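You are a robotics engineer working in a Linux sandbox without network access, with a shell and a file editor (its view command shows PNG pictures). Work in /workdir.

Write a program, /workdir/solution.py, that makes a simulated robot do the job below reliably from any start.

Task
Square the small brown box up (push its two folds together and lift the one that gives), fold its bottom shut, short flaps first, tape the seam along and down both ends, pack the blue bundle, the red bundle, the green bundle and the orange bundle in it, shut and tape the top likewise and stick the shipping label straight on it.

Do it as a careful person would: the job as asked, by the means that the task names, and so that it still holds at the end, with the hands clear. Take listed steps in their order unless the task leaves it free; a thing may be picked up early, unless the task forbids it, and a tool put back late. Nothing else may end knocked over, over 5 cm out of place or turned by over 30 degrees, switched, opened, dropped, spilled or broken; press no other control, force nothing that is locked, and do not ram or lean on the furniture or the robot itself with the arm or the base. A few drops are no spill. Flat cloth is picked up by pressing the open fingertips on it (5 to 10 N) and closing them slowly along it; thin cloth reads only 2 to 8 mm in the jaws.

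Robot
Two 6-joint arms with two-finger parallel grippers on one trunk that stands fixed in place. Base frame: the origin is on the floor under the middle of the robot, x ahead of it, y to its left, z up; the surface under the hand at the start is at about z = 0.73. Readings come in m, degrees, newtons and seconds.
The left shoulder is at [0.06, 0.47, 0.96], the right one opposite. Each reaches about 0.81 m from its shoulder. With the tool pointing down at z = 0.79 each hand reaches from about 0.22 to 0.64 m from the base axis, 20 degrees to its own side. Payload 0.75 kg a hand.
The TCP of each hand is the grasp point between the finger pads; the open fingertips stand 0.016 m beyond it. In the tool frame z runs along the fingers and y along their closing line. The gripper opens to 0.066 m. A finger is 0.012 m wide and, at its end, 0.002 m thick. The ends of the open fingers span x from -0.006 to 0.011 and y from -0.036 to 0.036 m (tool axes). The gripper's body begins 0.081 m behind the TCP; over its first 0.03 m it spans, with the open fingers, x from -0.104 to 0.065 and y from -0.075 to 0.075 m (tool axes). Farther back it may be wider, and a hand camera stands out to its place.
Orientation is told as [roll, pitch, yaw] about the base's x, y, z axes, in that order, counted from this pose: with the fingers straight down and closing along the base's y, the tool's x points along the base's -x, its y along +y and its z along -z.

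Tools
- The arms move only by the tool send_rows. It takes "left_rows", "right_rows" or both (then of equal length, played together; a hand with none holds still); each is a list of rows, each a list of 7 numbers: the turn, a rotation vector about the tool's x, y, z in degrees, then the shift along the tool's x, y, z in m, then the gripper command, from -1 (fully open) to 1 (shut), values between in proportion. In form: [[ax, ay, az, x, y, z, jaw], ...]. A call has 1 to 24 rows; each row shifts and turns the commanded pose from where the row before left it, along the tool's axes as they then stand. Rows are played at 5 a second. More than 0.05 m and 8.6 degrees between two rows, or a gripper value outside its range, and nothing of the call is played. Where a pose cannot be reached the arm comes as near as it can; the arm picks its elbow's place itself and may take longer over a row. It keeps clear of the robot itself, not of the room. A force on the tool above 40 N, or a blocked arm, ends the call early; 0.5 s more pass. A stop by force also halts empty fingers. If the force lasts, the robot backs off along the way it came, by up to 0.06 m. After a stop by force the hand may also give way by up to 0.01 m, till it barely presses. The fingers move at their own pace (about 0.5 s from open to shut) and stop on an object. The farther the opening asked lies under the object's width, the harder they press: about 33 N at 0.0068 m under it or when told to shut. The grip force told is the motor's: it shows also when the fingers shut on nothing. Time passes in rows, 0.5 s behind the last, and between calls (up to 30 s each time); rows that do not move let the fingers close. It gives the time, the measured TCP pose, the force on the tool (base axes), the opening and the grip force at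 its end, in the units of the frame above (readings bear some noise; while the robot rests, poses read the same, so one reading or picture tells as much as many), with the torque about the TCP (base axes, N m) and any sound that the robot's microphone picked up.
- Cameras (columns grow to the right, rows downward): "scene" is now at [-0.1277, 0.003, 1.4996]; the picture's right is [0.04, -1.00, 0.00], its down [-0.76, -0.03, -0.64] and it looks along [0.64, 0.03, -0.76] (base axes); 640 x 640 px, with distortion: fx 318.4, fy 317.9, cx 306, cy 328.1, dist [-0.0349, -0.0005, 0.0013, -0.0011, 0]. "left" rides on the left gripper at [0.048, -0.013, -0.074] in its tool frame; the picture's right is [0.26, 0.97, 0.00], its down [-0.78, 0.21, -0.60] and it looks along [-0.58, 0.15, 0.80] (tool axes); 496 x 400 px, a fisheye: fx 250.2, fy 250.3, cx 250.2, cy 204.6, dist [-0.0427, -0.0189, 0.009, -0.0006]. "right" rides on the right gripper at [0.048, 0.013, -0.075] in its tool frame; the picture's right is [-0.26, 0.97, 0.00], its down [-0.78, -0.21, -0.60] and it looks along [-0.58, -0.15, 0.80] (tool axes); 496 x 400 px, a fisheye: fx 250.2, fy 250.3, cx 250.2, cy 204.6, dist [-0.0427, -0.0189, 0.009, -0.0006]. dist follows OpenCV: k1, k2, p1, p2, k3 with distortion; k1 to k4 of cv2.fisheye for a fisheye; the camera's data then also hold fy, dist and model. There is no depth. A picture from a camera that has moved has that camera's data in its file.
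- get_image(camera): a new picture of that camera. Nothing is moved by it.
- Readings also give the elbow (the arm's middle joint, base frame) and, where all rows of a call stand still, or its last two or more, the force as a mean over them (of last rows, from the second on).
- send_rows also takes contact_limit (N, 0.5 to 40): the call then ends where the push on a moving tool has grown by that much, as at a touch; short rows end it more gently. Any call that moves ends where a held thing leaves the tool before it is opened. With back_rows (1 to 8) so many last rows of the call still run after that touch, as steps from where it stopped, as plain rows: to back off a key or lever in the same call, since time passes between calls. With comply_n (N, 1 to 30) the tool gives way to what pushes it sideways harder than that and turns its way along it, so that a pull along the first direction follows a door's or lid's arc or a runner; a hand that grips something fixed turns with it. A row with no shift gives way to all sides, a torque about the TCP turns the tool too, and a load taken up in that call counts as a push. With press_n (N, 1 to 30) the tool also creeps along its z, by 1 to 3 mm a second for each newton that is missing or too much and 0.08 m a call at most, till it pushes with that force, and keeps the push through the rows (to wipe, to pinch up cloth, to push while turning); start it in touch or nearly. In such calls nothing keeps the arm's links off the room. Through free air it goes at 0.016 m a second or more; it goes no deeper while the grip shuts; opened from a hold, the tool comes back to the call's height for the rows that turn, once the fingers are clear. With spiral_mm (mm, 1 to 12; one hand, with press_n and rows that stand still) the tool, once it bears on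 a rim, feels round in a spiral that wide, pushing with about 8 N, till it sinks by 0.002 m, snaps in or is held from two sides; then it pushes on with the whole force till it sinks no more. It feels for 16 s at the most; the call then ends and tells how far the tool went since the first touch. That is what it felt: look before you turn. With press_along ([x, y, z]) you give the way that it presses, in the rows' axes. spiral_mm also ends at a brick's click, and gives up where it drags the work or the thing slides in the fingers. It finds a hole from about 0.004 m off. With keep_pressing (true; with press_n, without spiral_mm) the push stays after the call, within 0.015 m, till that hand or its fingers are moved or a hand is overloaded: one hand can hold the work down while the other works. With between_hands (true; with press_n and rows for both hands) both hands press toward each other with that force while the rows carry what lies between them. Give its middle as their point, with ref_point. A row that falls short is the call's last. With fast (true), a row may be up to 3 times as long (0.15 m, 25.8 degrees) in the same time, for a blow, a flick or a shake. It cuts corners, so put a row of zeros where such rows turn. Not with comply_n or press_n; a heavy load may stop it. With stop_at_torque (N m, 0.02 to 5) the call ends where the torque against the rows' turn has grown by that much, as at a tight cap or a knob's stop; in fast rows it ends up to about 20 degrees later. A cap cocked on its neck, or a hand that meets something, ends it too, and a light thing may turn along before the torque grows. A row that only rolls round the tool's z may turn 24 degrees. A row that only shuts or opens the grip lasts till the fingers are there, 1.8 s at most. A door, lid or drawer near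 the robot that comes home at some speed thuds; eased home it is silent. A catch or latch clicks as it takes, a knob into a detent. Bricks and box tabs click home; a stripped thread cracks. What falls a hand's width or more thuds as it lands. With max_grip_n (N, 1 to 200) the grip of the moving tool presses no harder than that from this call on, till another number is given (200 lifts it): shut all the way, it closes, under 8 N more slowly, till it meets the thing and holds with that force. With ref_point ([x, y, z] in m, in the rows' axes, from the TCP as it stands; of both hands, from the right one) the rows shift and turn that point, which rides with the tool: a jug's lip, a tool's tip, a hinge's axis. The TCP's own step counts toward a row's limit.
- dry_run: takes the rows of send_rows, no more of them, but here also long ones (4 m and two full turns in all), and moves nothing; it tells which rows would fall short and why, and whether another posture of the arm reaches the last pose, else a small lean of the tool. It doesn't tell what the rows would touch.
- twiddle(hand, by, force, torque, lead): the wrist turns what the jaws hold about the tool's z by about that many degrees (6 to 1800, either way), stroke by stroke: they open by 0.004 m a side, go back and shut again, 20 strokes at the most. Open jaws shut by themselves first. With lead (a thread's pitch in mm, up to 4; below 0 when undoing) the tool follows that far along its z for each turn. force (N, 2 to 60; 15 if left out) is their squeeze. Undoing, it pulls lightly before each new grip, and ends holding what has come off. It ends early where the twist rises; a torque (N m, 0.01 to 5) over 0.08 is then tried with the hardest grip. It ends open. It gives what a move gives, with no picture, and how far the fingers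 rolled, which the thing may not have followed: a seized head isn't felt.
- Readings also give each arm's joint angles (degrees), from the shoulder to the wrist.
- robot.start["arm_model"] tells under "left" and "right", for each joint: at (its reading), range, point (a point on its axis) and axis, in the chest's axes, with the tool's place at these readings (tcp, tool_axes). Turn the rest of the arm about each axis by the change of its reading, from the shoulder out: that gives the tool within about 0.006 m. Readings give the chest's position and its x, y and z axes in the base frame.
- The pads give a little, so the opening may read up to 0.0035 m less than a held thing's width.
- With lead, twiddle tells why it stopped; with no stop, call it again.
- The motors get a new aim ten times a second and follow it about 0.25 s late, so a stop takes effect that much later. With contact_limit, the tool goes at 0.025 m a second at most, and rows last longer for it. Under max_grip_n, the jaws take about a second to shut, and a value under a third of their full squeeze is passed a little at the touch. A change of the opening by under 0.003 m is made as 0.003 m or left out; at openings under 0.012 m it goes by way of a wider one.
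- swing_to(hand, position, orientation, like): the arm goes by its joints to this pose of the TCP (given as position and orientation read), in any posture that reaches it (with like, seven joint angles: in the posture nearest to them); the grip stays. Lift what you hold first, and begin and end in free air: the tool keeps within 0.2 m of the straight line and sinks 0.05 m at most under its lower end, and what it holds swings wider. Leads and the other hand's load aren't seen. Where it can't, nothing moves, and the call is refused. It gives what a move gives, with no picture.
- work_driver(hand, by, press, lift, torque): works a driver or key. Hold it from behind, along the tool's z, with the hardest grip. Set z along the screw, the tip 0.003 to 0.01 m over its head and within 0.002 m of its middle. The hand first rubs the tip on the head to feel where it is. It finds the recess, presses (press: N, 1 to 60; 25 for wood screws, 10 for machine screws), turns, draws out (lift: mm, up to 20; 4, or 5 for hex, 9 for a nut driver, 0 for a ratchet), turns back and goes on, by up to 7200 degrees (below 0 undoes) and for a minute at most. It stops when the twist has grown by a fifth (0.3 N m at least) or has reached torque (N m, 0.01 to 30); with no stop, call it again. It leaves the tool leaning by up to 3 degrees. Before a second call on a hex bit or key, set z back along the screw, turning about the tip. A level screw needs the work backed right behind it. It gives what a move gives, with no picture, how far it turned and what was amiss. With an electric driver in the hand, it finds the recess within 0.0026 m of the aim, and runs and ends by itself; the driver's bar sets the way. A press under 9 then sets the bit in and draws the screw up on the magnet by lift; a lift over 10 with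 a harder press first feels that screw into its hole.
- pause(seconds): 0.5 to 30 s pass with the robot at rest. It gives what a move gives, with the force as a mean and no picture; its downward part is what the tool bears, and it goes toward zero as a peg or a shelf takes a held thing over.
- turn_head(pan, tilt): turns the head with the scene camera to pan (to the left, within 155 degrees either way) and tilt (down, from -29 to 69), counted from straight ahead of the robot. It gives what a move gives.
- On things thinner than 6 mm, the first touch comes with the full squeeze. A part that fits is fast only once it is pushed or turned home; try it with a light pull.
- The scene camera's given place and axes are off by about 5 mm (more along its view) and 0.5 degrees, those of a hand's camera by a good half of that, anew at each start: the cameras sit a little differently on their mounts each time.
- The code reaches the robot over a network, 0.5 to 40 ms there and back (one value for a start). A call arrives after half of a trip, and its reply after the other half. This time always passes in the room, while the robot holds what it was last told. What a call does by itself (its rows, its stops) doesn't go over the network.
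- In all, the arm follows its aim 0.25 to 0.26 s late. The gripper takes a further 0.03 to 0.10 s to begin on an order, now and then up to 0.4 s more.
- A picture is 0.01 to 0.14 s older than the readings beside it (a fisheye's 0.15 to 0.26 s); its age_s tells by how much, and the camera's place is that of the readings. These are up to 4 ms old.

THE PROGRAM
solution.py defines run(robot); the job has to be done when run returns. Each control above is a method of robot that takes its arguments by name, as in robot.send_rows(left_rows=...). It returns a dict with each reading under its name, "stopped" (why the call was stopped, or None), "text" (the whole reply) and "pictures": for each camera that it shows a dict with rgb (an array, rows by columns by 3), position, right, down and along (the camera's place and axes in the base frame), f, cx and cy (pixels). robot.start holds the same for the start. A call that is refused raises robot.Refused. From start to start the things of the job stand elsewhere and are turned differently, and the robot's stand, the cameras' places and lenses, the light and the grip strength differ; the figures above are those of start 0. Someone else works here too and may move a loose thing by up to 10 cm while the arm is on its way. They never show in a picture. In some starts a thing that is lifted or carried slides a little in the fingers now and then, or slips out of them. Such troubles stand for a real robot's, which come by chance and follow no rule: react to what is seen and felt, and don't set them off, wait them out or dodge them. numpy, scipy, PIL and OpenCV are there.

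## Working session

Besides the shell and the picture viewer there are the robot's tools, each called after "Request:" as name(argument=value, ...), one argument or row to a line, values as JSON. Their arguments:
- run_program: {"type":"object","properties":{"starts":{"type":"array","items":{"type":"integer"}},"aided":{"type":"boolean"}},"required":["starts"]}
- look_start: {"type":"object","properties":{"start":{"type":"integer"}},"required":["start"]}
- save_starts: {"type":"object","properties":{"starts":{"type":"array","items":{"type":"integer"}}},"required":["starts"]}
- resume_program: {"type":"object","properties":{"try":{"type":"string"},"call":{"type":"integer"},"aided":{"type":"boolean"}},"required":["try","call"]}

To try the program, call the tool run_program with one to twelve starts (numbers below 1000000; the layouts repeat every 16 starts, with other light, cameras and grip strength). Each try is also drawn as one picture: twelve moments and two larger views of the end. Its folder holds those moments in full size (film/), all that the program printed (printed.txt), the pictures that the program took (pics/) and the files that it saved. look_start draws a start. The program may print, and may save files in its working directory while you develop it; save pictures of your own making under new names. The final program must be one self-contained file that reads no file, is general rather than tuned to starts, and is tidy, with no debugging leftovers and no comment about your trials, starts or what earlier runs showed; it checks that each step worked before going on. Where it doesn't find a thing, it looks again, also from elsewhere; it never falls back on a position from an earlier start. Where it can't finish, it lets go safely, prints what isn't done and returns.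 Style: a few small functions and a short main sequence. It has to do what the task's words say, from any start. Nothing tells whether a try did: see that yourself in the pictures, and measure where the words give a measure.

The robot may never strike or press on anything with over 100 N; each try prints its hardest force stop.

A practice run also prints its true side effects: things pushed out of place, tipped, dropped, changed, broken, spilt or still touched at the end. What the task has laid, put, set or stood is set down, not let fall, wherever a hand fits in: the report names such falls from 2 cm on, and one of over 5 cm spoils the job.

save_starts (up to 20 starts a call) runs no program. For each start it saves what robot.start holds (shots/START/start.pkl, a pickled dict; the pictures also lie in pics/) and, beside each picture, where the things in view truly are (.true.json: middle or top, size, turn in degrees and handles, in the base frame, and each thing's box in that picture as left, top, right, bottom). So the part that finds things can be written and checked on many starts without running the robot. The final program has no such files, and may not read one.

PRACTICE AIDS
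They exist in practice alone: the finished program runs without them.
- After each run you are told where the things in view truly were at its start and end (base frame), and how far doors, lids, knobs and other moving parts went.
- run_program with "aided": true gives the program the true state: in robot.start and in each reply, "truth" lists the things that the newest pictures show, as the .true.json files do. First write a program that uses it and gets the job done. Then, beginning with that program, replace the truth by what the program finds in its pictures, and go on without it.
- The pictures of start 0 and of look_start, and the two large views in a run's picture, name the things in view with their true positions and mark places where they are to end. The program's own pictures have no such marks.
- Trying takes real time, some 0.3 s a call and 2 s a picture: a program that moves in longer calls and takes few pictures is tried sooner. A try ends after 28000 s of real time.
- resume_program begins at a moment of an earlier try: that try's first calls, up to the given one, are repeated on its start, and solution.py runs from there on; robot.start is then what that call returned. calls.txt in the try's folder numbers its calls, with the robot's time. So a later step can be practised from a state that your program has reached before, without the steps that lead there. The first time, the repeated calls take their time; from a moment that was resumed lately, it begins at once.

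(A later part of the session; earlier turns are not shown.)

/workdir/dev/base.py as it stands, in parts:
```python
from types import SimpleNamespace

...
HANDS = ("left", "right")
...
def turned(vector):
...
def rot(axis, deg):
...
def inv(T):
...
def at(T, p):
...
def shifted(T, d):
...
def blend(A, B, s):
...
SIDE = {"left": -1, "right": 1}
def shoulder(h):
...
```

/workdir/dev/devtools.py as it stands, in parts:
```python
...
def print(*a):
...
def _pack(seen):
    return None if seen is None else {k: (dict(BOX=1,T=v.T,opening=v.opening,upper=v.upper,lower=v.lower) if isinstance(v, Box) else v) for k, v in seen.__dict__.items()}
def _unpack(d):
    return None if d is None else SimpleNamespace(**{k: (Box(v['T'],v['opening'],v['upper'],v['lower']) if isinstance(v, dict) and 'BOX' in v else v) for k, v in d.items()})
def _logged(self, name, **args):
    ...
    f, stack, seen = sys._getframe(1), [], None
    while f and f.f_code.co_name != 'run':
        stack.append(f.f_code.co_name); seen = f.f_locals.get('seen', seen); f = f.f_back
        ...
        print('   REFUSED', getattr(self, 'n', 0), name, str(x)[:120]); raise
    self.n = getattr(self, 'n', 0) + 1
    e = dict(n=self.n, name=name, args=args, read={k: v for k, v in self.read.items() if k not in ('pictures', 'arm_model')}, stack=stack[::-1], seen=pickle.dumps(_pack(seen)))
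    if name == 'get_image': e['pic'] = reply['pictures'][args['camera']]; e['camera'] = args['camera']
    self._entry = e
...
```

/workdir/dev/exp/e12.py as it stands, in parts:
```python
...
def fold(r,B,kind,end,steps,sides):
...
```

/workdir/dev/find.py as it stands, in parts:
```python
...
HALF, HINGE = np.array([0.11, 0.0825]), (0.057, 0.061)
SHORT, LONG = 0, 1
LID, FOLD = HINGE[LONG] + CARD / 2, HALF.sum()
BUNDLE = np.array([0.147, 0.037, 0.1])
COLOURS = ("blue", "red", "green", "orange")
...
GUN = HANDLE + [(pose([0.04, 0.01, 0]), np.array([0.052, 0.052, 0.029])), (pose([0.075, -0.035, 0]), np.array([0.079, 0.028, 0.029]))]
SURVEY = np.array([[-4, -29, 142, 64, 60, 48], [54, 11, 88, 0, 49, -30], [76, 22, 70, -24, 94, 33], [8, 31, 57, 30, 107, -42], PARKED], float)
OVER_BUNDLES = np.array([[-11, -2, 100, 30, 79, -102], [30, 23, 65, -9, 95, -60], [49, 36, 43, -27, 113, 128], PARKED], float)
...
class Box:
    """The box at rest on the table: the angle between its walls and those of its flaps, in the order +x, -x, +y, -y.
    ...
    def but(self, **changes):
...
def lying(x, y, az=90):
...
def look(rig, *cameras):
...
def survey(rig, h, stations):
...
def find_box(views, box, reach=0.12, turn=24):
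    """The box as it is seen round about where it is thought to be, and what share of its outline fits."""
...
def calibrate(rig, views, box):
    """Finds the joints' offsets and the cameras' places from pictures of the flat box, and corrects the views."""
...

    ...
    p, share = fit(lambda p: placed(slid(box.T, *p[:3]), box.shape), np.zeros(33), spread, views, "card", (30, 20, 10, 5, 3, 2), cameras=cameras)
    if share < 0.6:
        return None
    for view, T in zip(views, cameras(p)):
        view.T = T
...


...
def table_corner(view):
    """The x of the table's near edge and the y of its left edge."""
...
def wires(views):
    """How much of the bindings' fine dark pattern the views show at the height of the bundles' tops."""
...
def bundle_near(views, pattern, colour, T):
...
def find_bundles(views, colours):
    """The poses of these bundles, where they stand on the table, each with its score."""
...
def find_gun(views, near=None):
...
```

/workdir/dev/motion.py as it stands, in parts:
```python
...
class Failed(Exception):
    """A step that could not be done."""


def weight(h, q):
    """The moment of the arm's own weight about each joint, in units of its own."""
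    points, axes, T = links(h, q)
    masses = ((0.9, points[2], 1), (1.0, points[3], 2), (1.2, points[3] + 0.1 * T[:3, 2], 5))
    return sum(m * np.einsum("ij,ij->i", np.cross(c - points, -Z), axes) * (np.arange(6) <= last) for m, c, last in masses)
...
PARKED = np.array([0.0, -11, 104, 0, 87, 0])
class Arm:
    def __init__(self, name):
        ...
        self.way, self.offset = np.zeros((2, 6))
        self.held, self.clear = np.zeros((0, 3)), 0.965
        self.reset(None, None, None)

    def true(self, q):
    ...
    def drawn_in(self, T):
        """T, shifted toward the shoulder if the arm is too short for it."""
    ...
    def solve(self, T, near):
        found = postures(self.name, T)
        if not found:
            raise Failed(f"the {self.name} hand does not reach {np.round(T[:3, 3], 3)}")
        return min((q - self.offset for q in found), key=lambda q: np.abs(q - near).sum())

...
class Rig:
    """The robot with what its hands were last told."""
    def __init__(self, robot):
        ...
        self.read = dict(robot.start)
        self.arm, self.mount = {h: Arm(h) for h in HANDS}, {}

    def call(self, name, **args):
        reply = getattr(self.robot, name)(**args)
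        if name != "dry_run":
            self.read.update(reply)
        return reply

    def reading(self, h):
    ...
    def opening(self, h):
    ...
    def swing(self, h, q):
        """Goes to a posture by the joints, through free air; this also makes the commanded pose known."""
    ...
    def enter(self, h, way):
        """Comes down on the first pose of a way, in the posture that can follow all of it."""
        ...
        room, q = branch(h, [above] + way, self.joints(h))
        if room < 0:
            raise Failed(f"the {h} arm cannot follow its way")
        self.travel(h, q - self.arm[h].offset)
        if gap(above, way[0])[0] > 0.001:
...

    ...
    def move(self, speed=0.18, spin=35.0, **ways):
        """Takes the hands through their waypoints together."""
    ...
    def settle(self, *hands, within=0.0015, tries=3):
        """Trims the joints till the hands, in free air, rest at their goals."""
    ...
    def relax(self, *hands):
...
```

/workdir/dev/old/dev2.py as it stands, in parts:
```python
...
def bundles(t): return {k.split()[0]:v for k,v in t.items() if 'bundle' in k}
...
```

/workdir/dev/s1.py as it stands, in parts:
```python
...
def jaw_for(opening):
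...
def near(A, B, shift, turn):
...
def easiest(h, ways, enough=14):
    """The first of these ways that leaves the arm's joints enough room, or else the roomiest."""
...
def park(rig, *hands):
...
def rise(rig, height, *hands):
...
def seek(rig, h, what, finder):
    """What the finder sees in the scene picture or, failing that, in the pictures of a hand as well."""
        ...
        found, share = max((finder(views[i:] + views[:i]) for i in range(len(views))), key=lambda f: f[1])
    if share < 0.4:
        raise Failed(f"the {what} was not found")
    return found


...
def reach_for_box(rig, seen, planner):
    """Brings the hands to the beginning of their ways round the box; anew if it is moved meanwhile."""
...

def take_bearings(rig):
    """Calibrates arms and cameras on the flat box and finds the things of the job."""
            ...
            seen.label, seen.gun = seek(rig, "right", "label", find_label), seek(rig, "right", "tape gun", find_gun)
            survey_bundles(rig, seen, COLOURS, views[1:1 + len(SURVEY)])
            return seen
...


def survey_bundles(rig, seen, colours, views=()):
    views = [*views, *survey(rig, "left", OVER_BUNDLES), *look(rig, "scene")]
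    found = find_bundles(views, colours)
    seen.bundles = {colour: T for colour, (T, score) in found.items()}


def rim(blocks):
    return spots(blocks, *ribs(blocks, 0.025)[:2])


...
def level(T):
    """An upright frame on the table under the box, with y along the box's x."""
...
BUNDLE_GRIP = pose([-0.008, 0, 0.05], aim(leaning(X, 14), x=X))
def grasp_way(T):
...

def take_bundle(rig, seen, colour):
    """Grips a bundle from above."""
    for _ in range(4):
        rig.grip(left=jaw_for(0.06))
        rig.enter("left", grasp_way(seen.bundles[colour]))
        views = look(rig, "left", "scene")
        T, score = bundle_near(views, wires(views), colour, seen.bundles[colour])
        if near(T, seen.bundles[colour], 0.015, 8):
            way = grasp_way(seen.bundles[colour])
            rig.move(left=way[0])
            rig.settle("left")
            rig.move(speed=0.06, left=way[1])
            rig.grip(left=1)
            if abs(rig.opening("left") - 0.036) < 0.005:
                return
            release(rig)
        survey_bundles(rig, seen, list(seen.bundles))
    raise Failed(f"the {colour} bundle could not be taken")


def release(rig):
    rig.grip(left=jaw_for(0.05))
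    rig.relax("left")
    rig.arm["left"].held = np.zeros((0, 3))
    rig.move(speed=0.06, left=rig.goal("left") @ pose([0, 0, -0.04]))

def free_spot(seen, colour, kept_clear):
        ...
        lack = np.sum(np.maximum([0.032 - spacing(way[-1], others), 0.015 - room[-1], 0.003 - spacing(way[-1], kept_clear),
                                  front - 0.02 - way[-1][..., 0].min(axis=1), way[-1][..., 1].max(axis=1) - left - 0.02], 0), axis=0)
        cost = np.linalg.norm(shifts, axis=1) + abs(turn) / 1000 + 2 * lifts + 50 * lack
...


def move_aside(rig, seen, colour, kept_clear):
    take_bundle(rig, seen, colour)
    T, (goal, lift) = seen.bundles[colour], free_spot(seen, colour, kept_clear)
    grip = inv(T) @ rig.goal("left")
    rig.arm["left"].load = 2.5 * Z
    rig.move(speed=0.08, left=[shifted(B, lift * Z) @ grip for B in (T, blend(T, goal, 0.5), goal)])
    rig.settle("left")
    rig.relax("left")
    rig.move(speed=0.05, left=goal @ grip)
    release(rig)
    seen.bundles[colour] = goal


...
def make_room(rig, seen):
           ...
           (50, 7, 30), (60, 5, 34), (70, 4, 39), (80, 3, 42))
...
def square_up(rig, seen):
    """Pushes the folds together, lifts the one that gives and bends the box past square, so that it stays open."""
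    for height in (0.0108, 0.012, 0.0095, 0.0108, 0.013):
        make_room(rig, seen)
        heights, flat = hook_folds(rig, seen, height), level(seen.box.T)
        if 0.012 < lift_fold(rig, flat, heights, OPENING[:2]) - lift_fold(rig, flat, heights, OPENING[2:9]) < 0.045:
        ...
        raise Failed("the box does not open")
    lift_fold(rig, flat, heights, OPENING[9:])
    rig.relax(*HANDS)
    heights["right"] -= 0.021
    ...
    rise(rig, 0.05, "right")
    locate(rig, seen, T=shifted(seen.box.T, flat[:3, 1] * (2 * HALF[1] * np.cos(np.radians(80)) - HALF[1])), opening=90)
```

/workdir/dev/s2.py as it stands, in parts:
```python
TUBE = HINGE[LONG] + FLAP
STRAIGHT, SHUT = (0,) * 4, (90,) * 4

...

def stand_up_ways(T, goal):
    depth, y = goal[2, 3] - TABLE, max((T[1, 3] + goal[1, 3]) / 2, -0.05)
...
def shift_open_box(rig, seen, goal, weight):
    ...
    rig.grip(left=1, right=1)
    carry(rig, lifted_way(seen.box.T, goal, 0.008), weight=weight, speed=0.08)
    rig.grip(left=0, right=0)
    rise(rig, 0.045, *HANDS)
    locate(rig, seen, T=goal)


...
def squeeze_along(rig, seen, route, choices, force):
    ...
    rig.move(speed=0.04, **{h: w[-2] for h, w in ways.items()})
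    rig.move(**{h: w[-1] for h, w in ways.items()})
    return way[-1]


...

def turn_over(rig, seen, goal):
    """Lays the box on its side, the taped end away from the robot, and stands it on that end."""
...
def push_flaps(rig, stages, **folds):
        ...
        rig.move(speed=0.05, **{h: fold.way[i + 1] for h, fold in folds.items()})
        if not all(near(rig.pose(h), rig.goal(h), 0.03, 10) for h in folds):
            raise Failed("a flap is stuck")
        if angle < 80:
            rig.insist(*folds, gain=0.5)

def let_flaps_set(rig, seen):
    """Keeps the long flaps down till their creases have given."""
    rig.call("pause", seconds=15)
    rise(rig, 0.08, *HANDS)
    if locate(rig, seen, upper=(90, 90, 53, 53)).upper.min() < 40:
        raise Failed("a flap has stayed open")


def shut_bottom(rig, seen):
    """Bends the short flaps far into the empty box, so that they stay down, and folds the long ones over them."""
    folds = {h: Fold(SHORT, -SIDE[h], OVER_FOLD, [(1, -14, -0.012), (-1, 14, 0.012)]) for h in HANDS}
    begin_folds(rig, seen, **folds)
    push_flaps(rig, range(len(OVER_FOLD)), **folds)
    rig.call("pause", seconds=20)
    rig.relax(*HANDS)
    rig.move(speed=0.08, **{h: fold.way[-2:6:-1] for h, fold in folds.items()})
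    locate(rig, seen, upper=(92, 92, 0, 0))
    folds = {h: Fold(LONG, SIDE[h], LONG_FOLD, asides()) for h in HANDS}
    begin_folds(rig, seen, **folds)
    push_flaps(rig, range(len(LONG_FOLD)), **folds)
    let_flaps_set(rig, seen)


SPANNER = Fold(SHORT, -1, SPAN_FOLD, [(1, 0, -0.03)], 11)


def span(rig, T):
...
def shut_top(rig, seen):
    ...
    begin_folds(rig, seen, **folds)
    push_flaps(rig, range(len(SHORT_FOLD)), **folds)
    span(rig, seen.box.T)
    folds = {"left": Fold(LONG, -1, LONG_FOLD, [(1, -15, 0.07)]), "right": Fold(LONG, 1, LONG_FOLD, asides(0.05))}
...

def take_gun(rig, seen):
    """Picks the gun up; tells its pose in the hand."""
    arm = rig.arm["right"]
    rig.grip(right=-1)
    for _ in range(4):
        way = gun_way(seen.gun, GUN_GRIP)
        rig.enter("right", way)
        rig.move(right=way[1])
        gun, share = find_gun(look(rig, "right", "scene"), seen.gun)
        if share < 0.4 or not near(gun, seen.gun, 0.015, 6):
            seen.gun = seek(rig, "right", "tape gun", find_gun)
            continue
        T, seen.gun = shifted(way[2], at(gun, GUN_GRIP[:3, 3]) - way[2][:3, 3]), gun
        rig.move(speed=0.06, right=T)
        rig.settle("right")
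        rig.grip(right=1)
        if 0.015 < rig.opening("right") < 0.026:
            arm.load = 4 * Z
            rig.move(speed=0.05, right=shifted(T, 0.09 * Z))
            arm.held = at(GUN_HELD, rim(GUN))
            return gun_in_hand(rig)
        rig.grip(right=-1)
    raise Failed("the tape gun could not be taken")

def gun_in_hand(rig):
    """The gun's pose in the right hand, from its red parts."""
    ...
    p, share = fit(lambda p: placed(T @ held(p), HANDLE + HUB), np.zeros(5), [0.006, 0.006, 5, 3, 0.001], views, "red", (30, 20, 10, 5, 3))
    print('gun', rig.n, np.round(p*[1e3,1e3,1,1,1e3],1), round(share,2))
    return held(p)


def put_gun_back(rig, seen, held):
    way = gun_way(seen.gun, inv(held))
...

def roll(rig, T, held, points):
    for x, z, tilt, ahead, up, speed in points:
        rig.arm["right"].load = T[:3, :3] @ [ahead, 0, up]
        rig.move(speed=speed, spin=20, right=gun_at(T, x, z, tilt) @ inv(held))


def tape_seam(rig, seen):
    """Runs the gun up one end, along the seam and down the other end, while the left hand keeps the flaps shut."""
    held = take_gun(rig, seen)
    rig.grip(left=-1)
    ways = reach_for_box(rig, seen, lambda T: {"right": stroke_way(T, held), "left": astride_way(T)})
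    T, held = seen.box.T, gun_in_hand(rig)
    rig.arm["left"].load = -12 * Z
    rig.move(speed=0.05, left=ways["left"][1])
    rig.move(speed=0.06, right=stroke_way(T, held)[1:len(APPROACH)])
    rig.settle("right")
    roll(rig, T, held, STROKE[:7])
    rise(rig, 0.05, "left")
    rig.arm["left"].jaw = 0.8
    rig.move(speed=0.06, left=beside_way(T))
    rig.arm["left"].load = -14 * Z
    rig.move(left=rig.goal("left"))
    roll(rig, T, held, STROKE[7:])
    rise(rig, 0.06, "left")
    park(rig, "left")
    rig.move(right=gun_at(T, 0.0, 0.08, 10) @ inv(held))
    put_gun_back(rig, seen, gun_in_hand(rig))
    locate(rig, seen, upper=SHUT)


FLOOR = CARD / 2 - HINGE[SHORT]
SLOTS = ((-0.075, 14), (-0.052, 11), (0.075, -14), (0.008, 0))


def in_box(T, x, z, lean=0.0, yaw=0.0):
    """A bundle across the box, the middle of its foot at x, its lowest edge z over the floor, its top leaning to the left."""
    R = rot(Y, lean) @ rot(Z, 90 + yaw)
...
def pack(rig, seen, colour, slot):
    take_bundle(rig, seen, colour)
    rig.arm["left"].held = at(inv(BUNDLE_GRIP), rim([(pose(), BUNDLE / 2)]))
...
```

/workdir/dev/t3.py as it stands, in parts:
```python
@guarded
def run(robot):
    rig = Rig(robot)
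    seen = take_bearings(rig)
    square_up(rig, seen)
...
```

```bash
cd /workdir; cp dev/s1.py dev/old/s1_073.py; cp dev/s2.py dev/old/s2_073.py; python3 - <<'E'
def edit(p, *pairs):
    s=open(p).read()
    for a,b in pairs:
        assert s.count(a)==1,(p,s.count(a),a)
        s=s.replace(a,b)
    open(p,'w').write(s)
open('dev/ed.py','w').write('''def edit(p, *pairs):
    s=open('/workdir/dev/'+p).read()
    for a,b in pairs:
        assert s.count(a)==1,(p,s.count(a),a)
        s=s.replace(a,b)
    open('/workdir/dev/'+p,'w').write(s)
def redef(p, name, text):
    "replaces a top-level def/class by text"
    import re
    s=open('/workdir/dev/'+p).read()
    m=re.search(r'^(def|class) '+name+r'\\b.*?(?=^\\S|\\Z)', s, re.S|re.M); assert m,name
    s=s[:m.start()]+(text.strip('\\n')+('\\n\\n\\n' if m.end()<len(s) else '\\n') if text.strip() else '')+s[m.end():]
    open('/workdir/dev/'+p,'w').write(s)
''')
exec(open('dev/ed.py').read())
edit('motion.py',
('''    """A step that could not be done."""
''','''    """A step that could not be done."""


def require(condition, trouble):
    if not condition:
        raise Failed(trouble)
'''),
('''        self.held, self.clear = np.zeros((0, 3)), 0.965
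''','''        self.held, self.home, self.clear = np.zeros((0, 3)), None, 0.965
'''),
('''        if not found:
            raise Failed(f"the {self.name} hand does not reach {np.round(T[:3, 3], 3)}")
''','''        require(found, f"the {self.name} hand does not reach {np.round(T[:3, 3], 3)}")
'''),
('''        if room < 0:
            raise Failed(f"the {h} arm cannot follow its way")
''','''        require(room >= 0, f"the {h} arm cannot follow its way")
'''),
('''        self.arm, self.mount = {h: Arm(h) for h in HANDS}, {}
''','''        self.arm, self.mount, self.heard = {h: Arm(h) for h in HANDS}, {}, ""
'''),
('''        if name != "dry_run":
            self.read.update(reply)
''','''        self.read.update(reply)
        self.heard += reply.get("heard") or ""
'''))
edit('s1.py',
('''    if share < 0.4:
        raise Failed(f"the {what} was not found")
''','''    require(share >= 0.4, f"the {what} was not found")
'''))
redef('s1.py','locate','''
def expect(seen, **changes):
    """Notes a state in which the box may be found next."""
    seen.likely.append(seen.box.but(**changes))


def locate(rig, seen):
    """Finds the box, as it was or in one of the states expected."""
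    def finder(views):
        found = [find_box(views, box) for box in [seen.box] + seen.likely]
        print('   locate', rig.n, [(round(s, 2), round(b.opening), b.upper.round().astype(int).tolist()) for b, s in found])
        return max(found, key=lambda found: found[1])
    park(rig)
    seen.box, seen.likely = seek(rig, "left", "box", finder), []
    for arm in rig.arm.values():
        arm.clear = max(0.965, rim(seen.box.blocks)[:, 2].max() + 0.03)
    return seen.box
''')
redef('s1.py','take_bearings','''
def take_bearings(rig, seen):
    """Calibrates arms and cameras on the flat box and finds the things of the job."""
    for h in HANDS:
        rig.swing(h, PARKED)
    rig.grip(left=-1, right=-1)
    rig.call("turn_head", pan=0, tilt=52)
    views = look(rig, "scene")
    seen.box = find_box(views, seen.box, 0.2, 42)[0]
    views += survey(rig, "left", SURVEY) + survey(rig, "right", SURVEY)
    require(near(find_box(look(rig, "scene"), seen.box)[0].T, seen.box.T, 0.003, 1), "the box was moved")
    seen.box, seen.table = calibrate(rig, views, seen.box), table_corner(views[0])
    seen.label, seen.gun = seek(rig, "right", "label", find_label), seek(rig, "right", "tape gun", find_gun)
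    survey_bundles(rig, seen, COLOURS, views[1:1 + len(SURVEY)])
''')
edit('find.py',('''    if share < 0.6:
        return None
''','''    require(share >= 0.6, "the flat box was not found")
'''))
redef('s1.py','survey_bundles','''
def survey_bundles(rig, seen, colours, views=()):
    views = [*views, *survey(rig, "left", OVER_BUNDLES), *look(rig, "scene")]
    found = find_bundles(views, colours)
    print('   bundles', rig.n, {c: round(float(s), 3) for c, (T, s) in found.items()})
    for colour, (T, score) in found.items():
        require(score > 0.02, f"the {colour} bundle was not found")
        seen.bundles[colour] = T
''')
redef('s1.py','take_bundle','''
def take_bundle(rig, seen, colour):
    """Grips a bundle from above."""
    for _ in range(3):
        rig.grip(left=jaw_for(0.06))
        way = grasp_way(seen.bundles[colour])
        rig.enter("left", way)
        views = look(rig, "left", "scene")
        T, score = bundle_near(views, wires(views), colour, seen.bundles[colour])
        if score > 0.02 and near(T, seen.bundles[colour], 0.015, 8):
            rig.settle("left")
            rig.move(speed=0.06, left=way[1])
            rig.grip(left=1)
            if 0.031 < rig.opening("left") < 0.044:
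                return note_bundle(rig, seen.bundles[colour], inv(seen.bundles[colour]) @ way[1])
            release(rig, "left")
        survey_bundles(rig, seen, list(seen.bundles))
    raise Failed(f"the {colour} bundle could not be taken")


def note_bundle(rig, home, grip):
    rig.arm["left"].held = at(inv(grip), rim([(pose(), BUNDLE / 2)]))
    rig.arm["left"].home = [shifted(home, height * Z) @ grip for height in (0.03, 0)]
    return grip
''')
redef('s1.py','release','''
def release(rig, h):
    """Opens the hand by a little and draws it back."""
    rig.relax(h)
    rig.grip(**{h: jaw_for(rig.opening(h) + 0.014)})
    rig.arm[h].held, rig.arm[h].home = np.zeros((0, 3)), None
    rig.move(speed=0.06, **{h: rig.arm[h].drawn_in(rig.goal(h) @ pose(-0.04 * Z))})


def put_back(rig, h):
    """Sets what the hand carries down where it was taken."""
    way = rig.arm[h].home
    rig.enter(h, way)
    rig.move(speed=0.1, **{h: way[-2]})
    rig.settle(h)
    rig.move(speed=0.04, **{h: shifted(way[-1], -0.002 * Z)})
    release(rig, h)
''')
redef('s1.py','move_aside','''
def move_aside(rig, seen, colour, kept_clear):
    grip = take_bundle(rig, seen, colour)
    T, (goal, lift) = seen.bundles[colour], free_spot(seen, colour, kept_clear)
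    rig.arm["left"].load = 2.5 * Z
    rig.move(speed=0.08, left=[shifted(B, lift * Z) @ grip for B in (T, blend(T, goal, 0.5), goal)])
    rig.settle("left")
    rig.relax("left")
    seen.bundles[colour] = goal
    rig.move(speed=0.05, left=goal @ grip)
    release(rig, "left")
''')
edit('s1.py',
('''front - 0.02 - way[-1][..., 0].min(axis=1), way[-1][..., 1].max(axis=1) - left - 0.02], 0), axis=0)''',
'''front - 0.02 - way[-1][..., 0].min(axis=1), way[-1][..., 1].max(axis=1) - left - 0.02,
                                  np.linalg.norm((T[:3, 3] + shifts - shoulder("left"))[:, :2], axis=1) - 0.56], 0), axis=0)'''),
('''    for height in (0.0108, 0.012, 0.0095, 0.0108, 0.013):
        make_room(rig, seen)
''','''    if seen.box.opening > 60:
        return
    for height in (0.0108, 0.012, 0.0095, 0.013):
        make_room(rig, seen)
'''),
('''    lift_fold(rig, flat, heights, OPENING[9:])
''','''    expect(seen, T=shifted(seen.box.T, flat[:3, 1] * (2 * HALF[1] * np.cos(np.radians(80)) - HALF[1])), opening=90)
    lift_fold(rig, flat, heights, OPENING[9:])
'''),
('''    locate(rig, seen, T=shifted(seen.box.T, flat[:3, 1] * (2 * HALF[1] * np.cos(np.radians(80)) - HALF[1])), opening=90)
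''','''    require(locate(rig, seen).opening > 60, "the box does not stay open")
'''))

redef('s2.py','stand_up','''
def tip_up(rig, seen, goal):
    """Takes the lying box by its short flaps and stands it on its far end, with a new grip half way."""
    def planner(T):
        first, second = stand_up_ways(T, goal)
        return {h: easiest(h, ([T @ pinch(h, 52) @ pose(-0.06 * Z)] + [B @ pinch(h, 52) for B in first] + [B @ pinch(h, lean) for B in second + [shifted(goal, 0.03 * Z)]]
                               for lean in (-10, 0, 12, 24))) for h in HANDS}
    rig.grip(left=-1, right=-1)
    ways = reach_for_box(rig, seen, planner)
    first, second = stand_up_ways(seen.box.T, goal)
    expect(seen, T=goal, opening=90)
    expect(seen, T=resting(0.44, first[-1][1, 3], 90, 0, TUBE), opening=90)
    rig.move(speed=0.06, **{h: way[1] for h, way in ways.items()})
    rig.grip(left=1, right=1)
    carry(rig, first)
    for h, way in ways.items():
        rig.grip(**{h: 0.3})
        rig.move(**{h: way[len(first) + 1]})
        rig.grip(**{h: 1})
    carry(rig, second)
    rig.grip(left=0, right=0)
    rise(rig, 0.045, *HANDS)
    locate(rig, seen)


def stand_up(rig, seen, goal, weight=0.0):
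    """Gets the box to stand at the goal, an open end up."""
    if seen.box.T[2, 2] < 0.5:
        tip_up(rig, seen, goal)
        require(seen.box.T[2, 2] > 0.5, "the box does not stand")
    if not near(seen.box.T, goal, 0.02, 6):
        shift_open_box(rig, seen, goal, weight)
        require(near(seen.box.T, goal, 0.025, 8), "the box is not in its place")
''')
edit('s2.py',('''    carry(rig, lifted_way(seen.box.T, goal, 0.008), weight=weight, speed=0.08)
    rig.grip(left=0, right=0)
    rise(rig, 0.045, *HANDS)
    locate(rig, seen, T=goal)
''','''    for share in (0.5, 1):
        expect(seen, T=blend(seen.box.T, goal, share))
    carry(rig, lifted_way(seen.box.T, goal, 0.008), weight=weight, speed=0.08)
    rig.grip(left=0, right=0)
    rise(rig, 0.045, *HANDS)
    locate(rig, seen)
'''),
('''    rig.move(**{h: w[-1] for h, w in ways.items()})
    return way[-1]
''','''    rig.move(**{h: w[-1] for h, w in ways.items()})
    locate(rig, seen)
'''))
redef('s2.py','turn_over','''
def lay_down(rig, seen):
    """Slides the box before the robot and lays it on its side, the taped end away from the robot."""
    goal = resting(0.4, -0.01, 90, 0, TUBE)
    if seen.box.T[2, 2] > 0.5 and not near(seen.box.T, goal, 0.03, 10):
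        for share in (0.5, 1):
            expect(seen, T=blend(seen.box.T, goal, share))
        squeeze_along(rig, seen, lambda T: lifted_way(T, goal, 0.004), sliding_hooks, 7)
        require(near(seen.box.T, goal, 0.03, 10), "the box is not in its place")
    if seen.box.T[2, 2] > 0.5:
        expect(seen, T=tipping_way(seen.box.T)[-1] @ pose(R=rot(X, 180)), upper=STRAIGHT, lower=SHUT)
        squeeze_along(rig, seen, tipping_way, tipping_hooks, 10)
        require(seen.box.T[2, 2] < 0.5, "the box still stands")
''')
edit('s2.py',('''        if not all(near(rig.pose(h), rig.goal(h), 0.03, 10) for h in folds):
            raise Failed("a flap is stuck")
''','''        require(all(near(rig.pose(h), rig.goal(h), 0.03, 10) for h in folds), "a flap is stuck")
'''))
redef('s2.py','let_flaps_set','''
def let_flaps_set(rig, seen):
    """Keeps the long flaps down till their creases have given."""
    expect(seen, upper=FOLDED)
    rig.call("pause", seconds=15)
    rise(rig, 0.08, *HANDS)
    require(locate(rig, seen).upper.min() > 35, "a flap has stayed open")
''')
redef('s2.py','shut_bottom','''
def shut_bottom(rig, seen):
    """Bends the short flaps far into the empty box, so that they stay down, and folds the long ones over them."""
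    if seen.box.upper[:2].min() < 75:
        folds = {h: Fold(SHORT, -SIDE[h], OVER_FOLD, [(1, -14, -0.012), (-1, 14, 0.012)]) for h in HANDS}
        begin_folds(rig, seen, **folds)
        for angle in (45, 92):
            expect(seen, upper=(angle, angle, 0, 0))
        push_flaps(rig, range(len(OVER_FOLD)), **folds)
        rig.call("pause", seconds=20)
        rig.relax(*HANDS)
        rig.move(speed=0.08, **{h: fold.way[-2:6:-1] for h, fold in folds.items()})
        require(locate(rig, seen).upper[:2].min() >= 75, "a short flap has sprung back")
    folds = {h: Fold(LONG, SIDE[h], LONG_FOLD, asides()) for h in HANDS}
    begin_folds(rig, seen, **folds)
    push_flaps(rig, range(len(LONG_FOLD)), **folds)
    let_flaps_set(rig, seen)
''')
edit('s2.py',("STRAIGHT, SHUT = (0,) * 4, (90,) * 4","STRAIGHT, FOLDED, SHUT = (0,) * 4, (90, 90, 53, 53), (90,) * 4"),
('''    push_flaps(rig, range(len(SHORT_FOLD)), **folds)
''','''    expect(seen, upper=(45, 45, 0, 0))
    push_flaps(rig, range(len(SHORT_FOLD)), **folds)
'''))
redef('s2.py','take_gun','''
def take_gun(rig, seen):
    """Picks the gun up; tells its pose in the hand."""
    rig.grip(right=-1)
    for _ in range(3):
        way = gun_way(seen.gun, GUN_GRIP)
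        rig.enter("right", way)
        rig.move(right=way[1])
        gun, share = find_gun(look(rig, "right", "scene"), seen.gun)
        if share > 0.4 and near(gun, seen.gun, 0.015, 6):
            T, seen.gun = shifted(way[2], at(gun, GUN_GRIP[:3, 3]) - way[2][:3, 3]), gun
            rig.move(speed=0.06, right=T)
            rig.settle("right")
            rig.grip(right=1)
            require(0.015 < rig.opening("right") < 0.026, "the tape gun was missed")
            rig.arm["right"].load, rig.arm["right"].home = 4 * Z, gun_way(gun, inv(GUN_HELD))
            rig.move(speed=0.05, right=shifted(T, 0.09 * Z))
            return gun_in_hand(rig, seen)
        park(rig, "right")
        seen.gun = seek(rig, "right", "tape gun", find_gun)
    raise Failed("the tape gun does not stay in its place")
''')
edit('s2.py',("def gun_in_hand(rig):","def gun_in_hand(rig, seen):"),
('''round(share,2))
    return held(p)''','''round(share,2))
    rig.arm["right"].held, rig.arm["right"].home = at(held(p), rim(GUN)), gun_way(seen.gun, inv(held(p)))
    return held(p)'''))
redef('s2.py','put_gun_back','')
redef('s2.py','roll','''
def roll(rig, T, held, points):
    """Leads the roller through these points; tells whether tape was heard to come off the roll."""
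    rig.heard = ""
    for x, z, tilt, ahead, up, speed in points:
        rig.arm["right"].load = T[:3, :3] @ [ahead, 0, up]
        rig.move(speed=speed, spin=20, right=gun_at(T, x, z, tilt) @ inv(held))
    return "rip" in rig.heard
''')
redef('s2.py','tape_seam','''
def tape_seam(rig, seen):
    """Runs the gun up one end, along the seam and down the other end, while the left hand keeps the flaps shut."""
    if seen.taped and seen.box.upper.min() > 75:
        return
    held = take_gun(rig, seen)
    rig.grip(left=-1)
    ways = reach_for_box(rig, seen, lambda T: {"right": stroke_way(T, held), "left": astride_way(T)})
    T, held = seen.box.T, gun_in_hand(rig, seen)
    expect(seen, upper=SHUT)
    rig.arm["left"].load = -12 * Z
    rig.move(speed=0.05, left=ways["left"][1])
    rig.move(speed=0.06, right=stroke_way(T, held)[1:len(APPROACH)])
    rig.settle("right")
    laid = [roll(rig, T, held, STROKE[:2]), roll(rig, T, held, STROKE[2:7])]
    rise(rig, 0.05, "left")
    rig.arm["left"].jaw = 0.8
    rig.move(speed=0.06, left=beside_way(T))
    rig.arm["left"].load = -14 * Z
    rig.move(left=rig.goal("left"))
    laid += [roll(rig, T, held, STROKE[7:12]), roll(rig, T, held, STROKE[12:])]
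    print('   laid', laid, rig.heard)
    seen.taped = all(laid)
    rise(rig, 0.06, "left")
    park(rig, "left")
    rig.move(right=gun_at(T, 0.0, 0.08, 10) @ inv(held))
    gun_in_hand(rig, seen)
    put_back(rig, "right")
    require(locate(rig, seen).upper.min() > 75 and seen.taped, "the tape has not taken all along")
''')
edit('s2.py',('''    expect(seen, upper=FOLDED)
''','''    seen.taped = False
    expect(seen, upper=FOLDED)
'''))
redef('s2.py','pack','''
def bundle_in_hand(rig, colour):
    """How the left hand holds a bundle, from the outline of its cover."""
    def bundle(p):
        return pose([p[0], 0, p[1]], turned(np.radians(p[2:]))) @ inv(BUNDLE_GRIP)
    views, T = look(rig, "scene"), rig.pose("left")
    side = np.sign(at(BUNDLE_GRIP @ inv(T), views[0].T[:3, 3])[1])
    cover = [(pose(side * BUNDLE[1] / 2 * Y), BUNDLE * [0.5, 0.01, 0.5])]
    p, share = fit(lambda p: placed(T @ bundle(p), cover), np.zeros(5), [0.006, 0.006, 3, 8, 2], views, colour, (12, 8, 5, 3, 2))
    print('   in hand', colour, np.round(p*[1e3,1e3,1,1,1],1), round(share,2))
    return inv(bundle(p)) if share > 0.5 else BUNDLE_GRIP


def pack(rig, seen, colour, slot):
    """Stands a bundle in the box; a far one is first brought nearer, so that it can be taken squarely."""
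    if colour not in seen.bundles:
        return
    if abs(grasp_way(seen.bundles[colour])[1][2, 1]) > 0.05:
        move_aside(rig, seen, colour, [(level(seen.box.T), [0.2, 0.17])])
    take_bundle(rig, seen, colour)
    rig.arm["left"].load = 2.5 * Z
    rig.move(speed=0.08, left=rig.arm["left"].home[0])
    reach_for_box(rig, seen, lambda T: {"left": stow_way(T, BUNDLE_GRIP, *slot)})
    grip = note_bundle(rig, seen.bundles[colour], bundle_in_hand(rig, colour))
    require(near(grip, BUNDLE_GRIP, 0.02, 12), "the bundle has slid in the fingers")
    for T in stow_way(seen.box.T, grip, *slot):
        rig.move(speed=0.06, left=T)
        require(near(rig.pose("left"), T, 0.018, 6), "the bundle does not go in")
    del seen.bundles[colour]
    release(rig, "left")
    rise(rig, 0.09, "left")
    look(rig, "left")
    locate(rig, seen)
''')
open('dev/main.py','w').write('''

def let_go(rig):
    """Frees the hands, sets down what one of them still carries, and parks them."""
    carrying = [h for h in HANDS if rig.arm[h].home and rig.opening(h) > 0.01]
    for h in HANDS:
        if h not in carrying and not near(rig.goal(h), rig.arm[h].true(PARKED), 0.01, 5):
            release(rig, h)
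            park(rig, h)
    for h in carrying:
        put_back(rig, h)
        park(rig, h)


def attempt(rig, seen, step, *details):
    """Does a step; after trouble it lets go, looks at the box anew and tries again."""
    for again in range(4):
        try:
            if again:
                let_go(rig)
                locate(rig, seen)
            step(rig, seen, *details)
            return True
        except (Failed, rig.robot.Refused) as trouble:
            print(f"Trouble in {step.__name__}: {trouble}", rig.n)
    return False


def stand_for_tape(rig, seen, depth, weight):
    stand_up(rig, seen, taping_place(seen, depth), weight)


JOB = [("find the things", take_bearings),
       ("square the box up", square_up),
       ("stand it bottom up", stand_for_tape, TUBE, 0),
       ("fold its bottom shut", shut_bottom),
       ("tape its bottom", tape_seam),
       ("lay it down", lay_down),
       ("stand it on its bottom", stand_up, resting(0.36, 0.03, 90, 0, LID)),
       *((f"pack the {colour} bundle", pack, colour, slot) for colour, slot in zip(COLOURS, SLOTS)),
       ("turn it for the tape", stand_for_tape, LID, 10),
       ("fold its top shut", shut_top),
       ("tape its top", tape_seam),
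       ("stick the label on", stick_label)]


def work(rig, seen, job):
    for i, (_, *step) in enumerate(job):
        if not attempt(rig, seen, *step):
            print("Not done:", "; ".join(name for name, *_ in job[i:]))
            with suppress(Failed, rig.robot.Refused):
                let_go(rig)
            return
    print("All done.")
''')
open('dev/t3.py','w').write('''@guarded
def run(robot):
    work(Rig(robot), SimpleNamespace(box=Box(lying(0.43, -0.05), 2), likely=[], bundles={}), JOB)
''')
edit('base.py',("from types import","from contextlib import suppress\nfrom types import"))
edit('devtools.py',('''    return None if seen is None else {k: (dict(BOX=1,T=v.T,opening=v.opening,upper=v.upper,lower=v.lower) if isinstance(v, Box) else v) for k, v in seen.__dict__.items()}''',
'''    f = lambda v: dict(BOX=1,T=v.T,opening=v.opening,upper=v.upper,lower=v.lower) if isinstance(v, Box) else [f(x) for x in v] if isinstance(v, list) else v
    return None if seen is None else {k: f(v) for k, v in seen.__dict__.items()}'''),
('''    return None if d is None else SimpleNamespace(**{k: (Box(v['T'],v['opening'],v['upper'],v['lower']) if isinstance(v, dict) and 'BOX' in v else v) for k, v in d.items()})''',
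'''    f = lambda v: Box(v['T'],v['opening'],v['upper'],v['lower']) if isinstance(v, dict) and 'BOX' in v else [f(x) for x in v] if isinstance(v, list) else v
    return None if d is None else SimpleNamespace(**{'likely': [], 'taped': False, **{k: f(v) for k, v in d.items()}})'''),
("while f and f.f_code.co_name != 'run':","while f and f.f_code.co_name not in ('run', 'attempt'):"),
("    self.n = getattr(self, 'n', 0) + 1\n","    self.n = getattr(self, 'n', 0) + 1\n    seen = seen or (f and f.f_locals.get('seen'))\n"))
E
dev/build.sh base motion vision find s1 s2 main devtools t3; python3 -m pyflakes solution.py 2>/dev/null | head; wc -l solution.py
```

```text
1696 solution.py
```

Request:
run_program(
  starts=[15,0,11,5],
  aided=true,
)

```text
start 15: the program ran to its end; ended at 454 s after 348 calls; force stops 0; side effects: none; picture: runs/074_start15/film.png
truly, at the start (base frame, m): small brown box middle [0.446, 0.022, 0.732], turned -90.0 degrees; blue bundle middle [0.291, 0.351, 0.78], turned -101.0 degrees; small brown box inside top [0.391, 0.022, 0.816], turned -90.0 degrees; red bundle middle [0.411, 0.281, 0.78], turned -86.0 degrees; green bundle middle [0.484, 0.33, 0.78], turned -79.0 degrees; orange bundle middle [0.586, 0.354, 0.78], turned 112.0 degrees; shipping label middle [0.521, -0.34, 0.805], turned -90.0 degrees; small brown box left bottom flap middle [0.347, 0.05, 0.739], turned to 0.0 degrees (shut 90.0, open 0.0); small brown box front bottom flap middle [0.343, 0.022, 0.732], turned to 0.0 degrees (shut 90.0, open 0.0); small brown box left wall middle [0.446, 0.05, 0.739], turned to 2.0 degrees (shut 90.0, open 0.0); small brown box back bottom flap middle [0.343, -0.142, 0.741], turned to 0.0 degrees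 (shut 90.0, open 0.0); small brown box back wall middle [0.446, -0.142, 0.741], turned to 178.0 degrees (shut 90.0, open 0.0); small brown box left top flap middle [0.545, 0.05, 0.739], turned to 0.0 degrees (shut 90.0, open 0.0); small brown box front top flap middle [0.549, 0.022, 0.732], turned to 0.0 degrees (shut 90.0, open 0.0); small brown box back top flap middle [0.549, -0.142, 0.741], turned to 0.0 degrees (shut 90.0, open 0.0); leaflet middle [0.735, -0.06, 0.863], turned -90.0 degrees
truly, at the end (base frame, m): small brown box middle [0.346, -0.17, 0.874], turned -33.0 degrees; blue bundle middle [0.291, 0.351, 0.78], turned -101.0 degrees; small brown box inside top [0.393, -0.1, 0.929], turned -33.0 degrees; red bundle middle [0.397, 0.343, 0.78], turned -86.0 degrees; green bundle middle [0.484, 0.33, 0.78], turned -79.0 degrees; orange bundle middle [0.586, 0.354, 0.78], turned 112.0 degrees; shipping label middle [0.521, -0.34, 0.805], turned -90.0 degrees; small brown box front bottom flap middle [0.346, -0.17, 0.977], turned to 0.0 degrees (shut 90.0, open 0.0); red tape gun middle [0.45, -0.493, 0.759], turned 5.0 degrees; label feeder middle [0.547, -0.34, 0.767], turned -90.0 degrees; small brown box right bottom flap middle [0.455, -0.139, 0.922], turned to 101.5 degrees (shut 90.0, open 0.0); small brown box right wall middle [0.489, -0.163, 0.874], turned to 87.6 degrees (shut 90.0, open 0.0); small brown box front top flap middle [0.346, -0.17, 0.771], turned to -0.0 degrees (shut 90.0, open 0.0); small brown box left bottom flap middle [0.336, -0.064, 0.923], turned to 100.9 degrees (shut 90.0, open 0.0); small brown box right top flap middle [0.489, -0.163, 0.775], turned to -0.0 degrees (shut 90.0, open 0.0)
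truly, parts that move: small brown box left bottom flap turns from 90 (shut) to 0 (open) degrees: 0 at the start, -0.9 to 151.4 on the way, 100.9 at the end; small brown box front bottom flap turns from 90 (shut) to 0 (open) degrees: 0 at the start, 0 to 0 on the way, 0 at the end; small brown box left wall turns from 90 (shut) to 0 (open) degrees: 2 at the start, 2 to 135 on the way, 87.6 at the end; small brown box back bottom flap turns from 90 (shut) to 0 (open) degrees: 0 at the start, 0 to 0 on the way, 0 at the end; small brown box back wall turns from 90 (shut) to 0 (open) degrees: 178 at the start, 45 to 178 on the way, 92.4 at the end; small brown box left top flap turns from 90 (shut) to 0 (open) degrees: 0 at the start, 0 to 0 on the way, 0 at the end; small brown box front top flap turns from 90 (shut) to 0 (open) degrees: 0 at the start, 0 to 1.6 on the way, -0 at the end; small brown box back top flap turns from 90 (shut) to 0 (open) degrees: 0 at the start, 0 to 1.2 on the way, 1.1 at the end

start 0: the program ran to its end; ended at 511 s after 413 calls; force stops 0; side effects: none; picture: runs/074_start0/film.png
truly, at the start (base frame, m): small brown box middle [0.374, -0.004, 0.732], turned -67.0 degrees; blue bundle middle [0.308, 0.216, 0.78], turned -81.0 degrees; small brown box inside top [0.324, -0.025, 0.816], turned -67.0 degrees; red bundle middle [0.46, 0.269, 0.78], turned 17.0 degrees; green bundle middle [0.622, 0.327, 0.78], turned 106.0 degrees; orange bundle middle [0.476, 0.171, 0.78], turned -3.0 degrees; shipping label middle [0.463, -0.37, 0.805], turned -90.0 degrees; small brown box left wall middle [0.364, 0.022, 0.739], turned to 2.0 degrees (shut 90.0, open 0.0); small brown box left bottom flap middle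 [0.273, -0.017, 0.739], turned to 0.0 degrees (shut 90.0, open 0.0); small brown box front bottom flap middle [0.28, -0.044, 0.732], turned to 0.0 degrees (shut 90.0, open 0.0); small brown box back wall middle [0.439, -0.155, 0.741], turned to 178.0 degrees (shut 90.0, open 0.0); small brown box back bottom flap middle [0.345, -0.196, 0.741], turned to 0.0 degrees (shut 90.0, open 0.0); small brown box left top flap middle [0.454, 0.061, 0.739], turned to 0.0 degrees (shut 90.0, open 0.0); small brown box front top flap middle [0.469, 0.037, 0.732], turned to 0.0 degrees (shut 90.0, open 0.0); small brown box back top flap middle [0.534, -0.115, 0.741], turned to 0.0 degrees (shut 90.0, open 0.0); leaflet middle [0.71, -0.115, 0.863], turned -88.0 degrees
truly, at the end (base frame, m): small brown box middle [0.35, -0.169, 0.874], turned -27.0 degrees; blue bundle middle [0.285, 0.255, 0.78], turned -95.0 degrees; small brown box inside top [0.388, -0.094, 0.929], turned -27.0 degrees; red bundle middle [0.477, 0.342, 0.78], turned 18.0 degrees; green bundle middle [0.622, 0.327, 0.78], turned 106.0 degrees; orange bundle middle [0.563, 0.227, 0.78], turned -33.0 degrees; shipping label middle [0.463, -0.37, 0.805], turned -90.0 degrees; small brown box front bottom flap middle [0.35, -0.169, 0.977], turned to 0.1 degrees (shut 90.0, open 0.0); red tape gun middle [0.459, -0.576, 0.759], turned 20.0 degrees; label feeder middle [0.489, -0.37, 0.767], turned -90.0 degrees; small brown box right bottom flap middle [0.455, -0.127, 0.923], turned to 101.1 degrees (shut 90.0, open 0.0); small brown box right wall middle [0.491, -0.147, 0.874], turned to 87.6 degrees (shut 90.0, open 0.0); small brown box front top flap middle [0.35, -0.169, 0.771], turned to 0.1 degrees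 (shut 90.0, open 0.0); small brown box left bottom flap middle [0.328, -0.065, 0.923], turned to 100.6 degrees (shut 90.0, open 0.0); small brown box right top flap middle [0.49, -0.147, 0.775], turned to -0.0 degrees (shut 90.0, open 0.0)
truly, parts that move: small brown box left wall turns from 90 (shut) to 0 (open) degrees: 2 at the start, 2 to 135 on the way, 87.6 at the end; small brown box left bottom flap turns from 90 (shut) to 0 (open) degrees: 0 at the start, -1.8 to 150.1 on the way, 100.6 at the end; small brown box front bottom flap turns from 90 (shut) to 0 (open) degrees: 0 at the start, 0 to 0.1 on the way, 0.1 at the end; small brown box back wall turns from 90 (shut) to 0 (open) degrees: 178 at the start, 45 to 178 on the way, 92.4 at the end; small brown box back bottom flap turns from 90 (shut) to 0 (open) degrees: 0 at the start, 0 to 0 on the way, 0 at the end; small brown box left top flap turns from 90 (shut) to 0 (open) degrees: 0 at the start, 0 to 0 on the way, 0 at the end; small brown box front top flap turns from 90 (shut) to 0 (open) degrees: 0 at the start, 0 to 1.2 on the way, 0.1 at the end; small brown box back top flap turns from 90 (shut) to 0 (open) degrees: 0 at the start, -0.2 to 1.6 on the way, 1.1 at the end

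start 11: the program ran to its end; ended at 1184 s after 999 calls; force stops 0; side effects: none; picture: runs/074_start11/film.png
truly, at the start (base frame, m): blue bundle middle [0.311, 0.423, 0.78], turned 71.0 degrees; small brown box inside top [0.395, 0.153, 0.816], turned -91.0 degrees; red bundle middle [0.414, 0.355, 0.78], turned -113.0 degrees; green bundle middle [0.507, 0.4, 0.78], turned -96.0 degrees; orange bundle middle [0.643, 0.45, 0.78], turned 106.0 degrees; shipping label middle [0.534, -0.215, 0.805], turned -87.0 degrees; small brown box back bottom flap middle [0.345, -0.012, 0.741], turned to 0.0 degrees (shut 90.0, open 0.0); small brown box front bottom flap middle [0.347, 0.153, 0.732], turned to 0.0 degrees (shut 90.0, open 0.0); small brown box left bottom flap middle [0.352, 0.181, 0.739], turned to 0.0 degrees (shut 90.0, open 0.0); small brown box back wall middle [0.447, -0.013, 0.741], turned to 178.0 degrees (shut 90.0, open 0.0); small brown box left wall middle [0.45, 0.179, 0.739], turned to 2.0 degrees (shut 90.0, open 0.0); small brown box back top flap middle [0.55, -0.015, 0.741], turned to 0.0 degrees (shut 90.0, open 0.0); small brown box front top flap middle [0.553, 0.15, 0.732], turned to 0.0 degrees (shut 90.0, open 0.0); small brown box left top flap middle [0.549, 0.178, 0.739], turned to 0.0 degrees (shut 90.0, open 0.0); label feeder middle [0.56, -0.214, 0.767], turned -87.0 degrees
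truly, at the end (base frame, m): small brown box middle [0.438, 0.028, 0.792], turned -92.0 degrees; blue bundle middle [0.353, -0.061, 0.787], turned -2.0 degrees; red bundle middle [0.354, -0.024, 0.787], turned 178.0 degrees; green bundle middle [0.505, 0.409, 0.78], turned -95.0 degrees; orange bundle middle [0.643, 0.45, 0.78], turned 106.0 degrees; shipping label middle [0.534, -0.215, 0.805], turned -87.0 degrees; red tape gun middle [0.449, -0.4, 0.759], turned -9.0 degrees; small brown box left top flap middle [0.359, 0.14, 0.891], turned to 1.0 degrees (shut 90.0, open 0.0); small brown box left wall middle [0.359, 0.14, 0.792], turned to 87.7 degrees (shut 90.0, open 0.0); small brown box right top flap middle [0.349, -0.084, 0.891], turned to -1.3 degrees (shut 90.0, open 0.0); label feeder middle [0.56, -0.214, 0.767], turned -87.0 degrees
truly, parts that move: small brown box back bottom flap turns from 90 (shut) to 0 (open) degrees: 0 at the start, 0 to 90.3 on the way, 90.1 at the end; small brown box front bottom flap turns from 90 (shut) to 0 (open) degrees: 0 at the start, 0 to 90.3 on the way, 90.1 at the end; small brown box left bottom flap turns from 90 (shut) to 0 (open) degrees: 0 at the start, -1.5 to 148.6 on the way, 89.9 at the end; small brown box back wall turns from 90 (shut) to 0 (open) degrees: 178 at the start, 45.1 to 178 on the way, 92.3 at the end; small brown box left wall turns from 90 (shut) to 0 (open) degrees: 2 at the start, 2 to 134.9 on the way, 87.7 at the end; small brown box back top flap turns from 90 (shut) to 0 (open) degrees: 0 at the start, -0.5 to 1.6 on the way, 1.2 at the end; small brown box front top flap turns from 90 (shut) to 0 (open) degrees: 0 at the start, -0.4 to 1.9 on the way, 1.1 at the end; small brown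 box left top flap turns from 90 (shut) to 0 (open) degrees: 0 at the start, 0 to 5.1 on the way, 1 at the end

start 5: the program ran to its end; ended at 1011 s after 837 calls; force stops 0; side effects: none; picture: runs/074_start5/film.png
truly, at the start (base frame, m): small brown box middle [0.446, 0.072, 0.732], turned -90.0 degrees; blue bundle middle [0.3, 0.284, 0.78], turned -77.0 degrees; small brown box inside top [0.391, 0.072, 0.816], turned -90.0 degrees; red bundle middle [0.401, 0.361, 0.78], turned 96.0 degrees; green bundle middle [0.498, 0.233, 0.78], turned -14.0 degrees; orange bundle middle [0.663, 0.321, 0.78], turned 45.0 degrees; shipping label middle [0.49, -0.265, 0.805], turned -93.0 degrees; small brown box back bottom flap middle [0.343, -0.092, 0.741], turned to 0.0 degrees (shut 90.0, open 0.0); small brown box back wall middle [0.446, -0.092, 0.741], turned to 178.0 degrees (shut 90.0, open 0.0); small brown box front bottom flap middle [0.343, 0.072, 0.732], turned to 0.0 degrees (shut 90.0, open 0.0); small brown box left bottom flap middle [0.347, 0.1, 0.739], turned to 0.0 degrees (shut 90.0, open 0.0); small brown box left wall middle [0.446, 0.1, 0.739], turned to 2.0 degrees (shut 90.0, open 0.0); small brown box back top flap middle [0.549, -0.092, 0.741], turned to 0.0 degrees (shut 90.0, open 0.0); label feeder middle [0.516, -0.267, 0.767], turned -93.0 degrees; small brown box front top flap middle [0.549, 0.072, 0.732], turned to 0.0 degrees (shut 90.0, open 0.0); small brown box left top flap middle [0.545, 0.1, 0.739], turned to 0.0 degrees (shut 90.0, open 0.0)
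truly, at the end (base frame, m): small brown box middle [0.446, 0.023, 0.792], turned -93.0 degrees; blue bundle middle [0.357, -0.066, 0.787], turned 178.0 degrees; red bundle middle [0.361, -0.029, 0.787], turned -2.0 degrees; green bundle middle [0.538, 0.294, 0.78], turned 78.0 degrees; orange bundle middle [0.663, 0.321, 0.78], turned 45.0 degrees; shipping label middle [0.49, -0.265, 0.805], turned -93.0 degrees; red tape gun middle [0.474, -0.488, 0.759], turned 28.0 degrees; small brown box left top flap middle [0.368, 0.136, 0.891], turned to 1.4 degrees (shut 90.0, open 0.0); label feeder middle [0.516, -0.267, 0.767], turned -93.0 degrees; small brown box right top flap middle [0.356, -0.086, 0.891], turned to 0.0 degrees (shut 90.0, open 0.0); small brown box left wall middle [0.368, 0.137, 0.792], turned to 88.5 degrees (shut 90.0, open 0.0)
truly, parts that move: small brown box back bottom flap turns from 90 (shut) to 0 (open) degrees: 0 at the start, -1.5 to 90.4 on the way, 90.2 at the end; small brown box back wall turns from 90 (shut) to 0 (open) degrees: 178 at the start, 45 to 178 on the way, 91.5 at the end; small brown box front bottom flap turns from 90 (shut) to 0 (open) degrees: 0 at the start, -1.2 to 90.4 on the way, 90.1 at the end; small brown box left bottom flap turns from 90 (shut) to 0 (open) degrees: 0 at the start, -1 to 151.6 on the way, 89.9 at the end; small brown box left wall turns from 90 (shut) to 0 (open) degrees: 2 at the start, 2 to 135 on the way, 88.5 at the end; small brown box back top flap turns from 90 (shut) to 0 (open) degrees: 0 at the start, -1.6 to 1.4 on the way, 0.7 at the end; small brown box front top flap turns from 90 (shut) to 0 (open) degrees: 0 at the start, -0.2 to 3.4 on the way, 1 at the end; small brown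 box left top flap turns from 90 (shut) to 0 (open) degrees: 0 at the start, -0.2 to 4.3 on the way, 1.4 at the end
```

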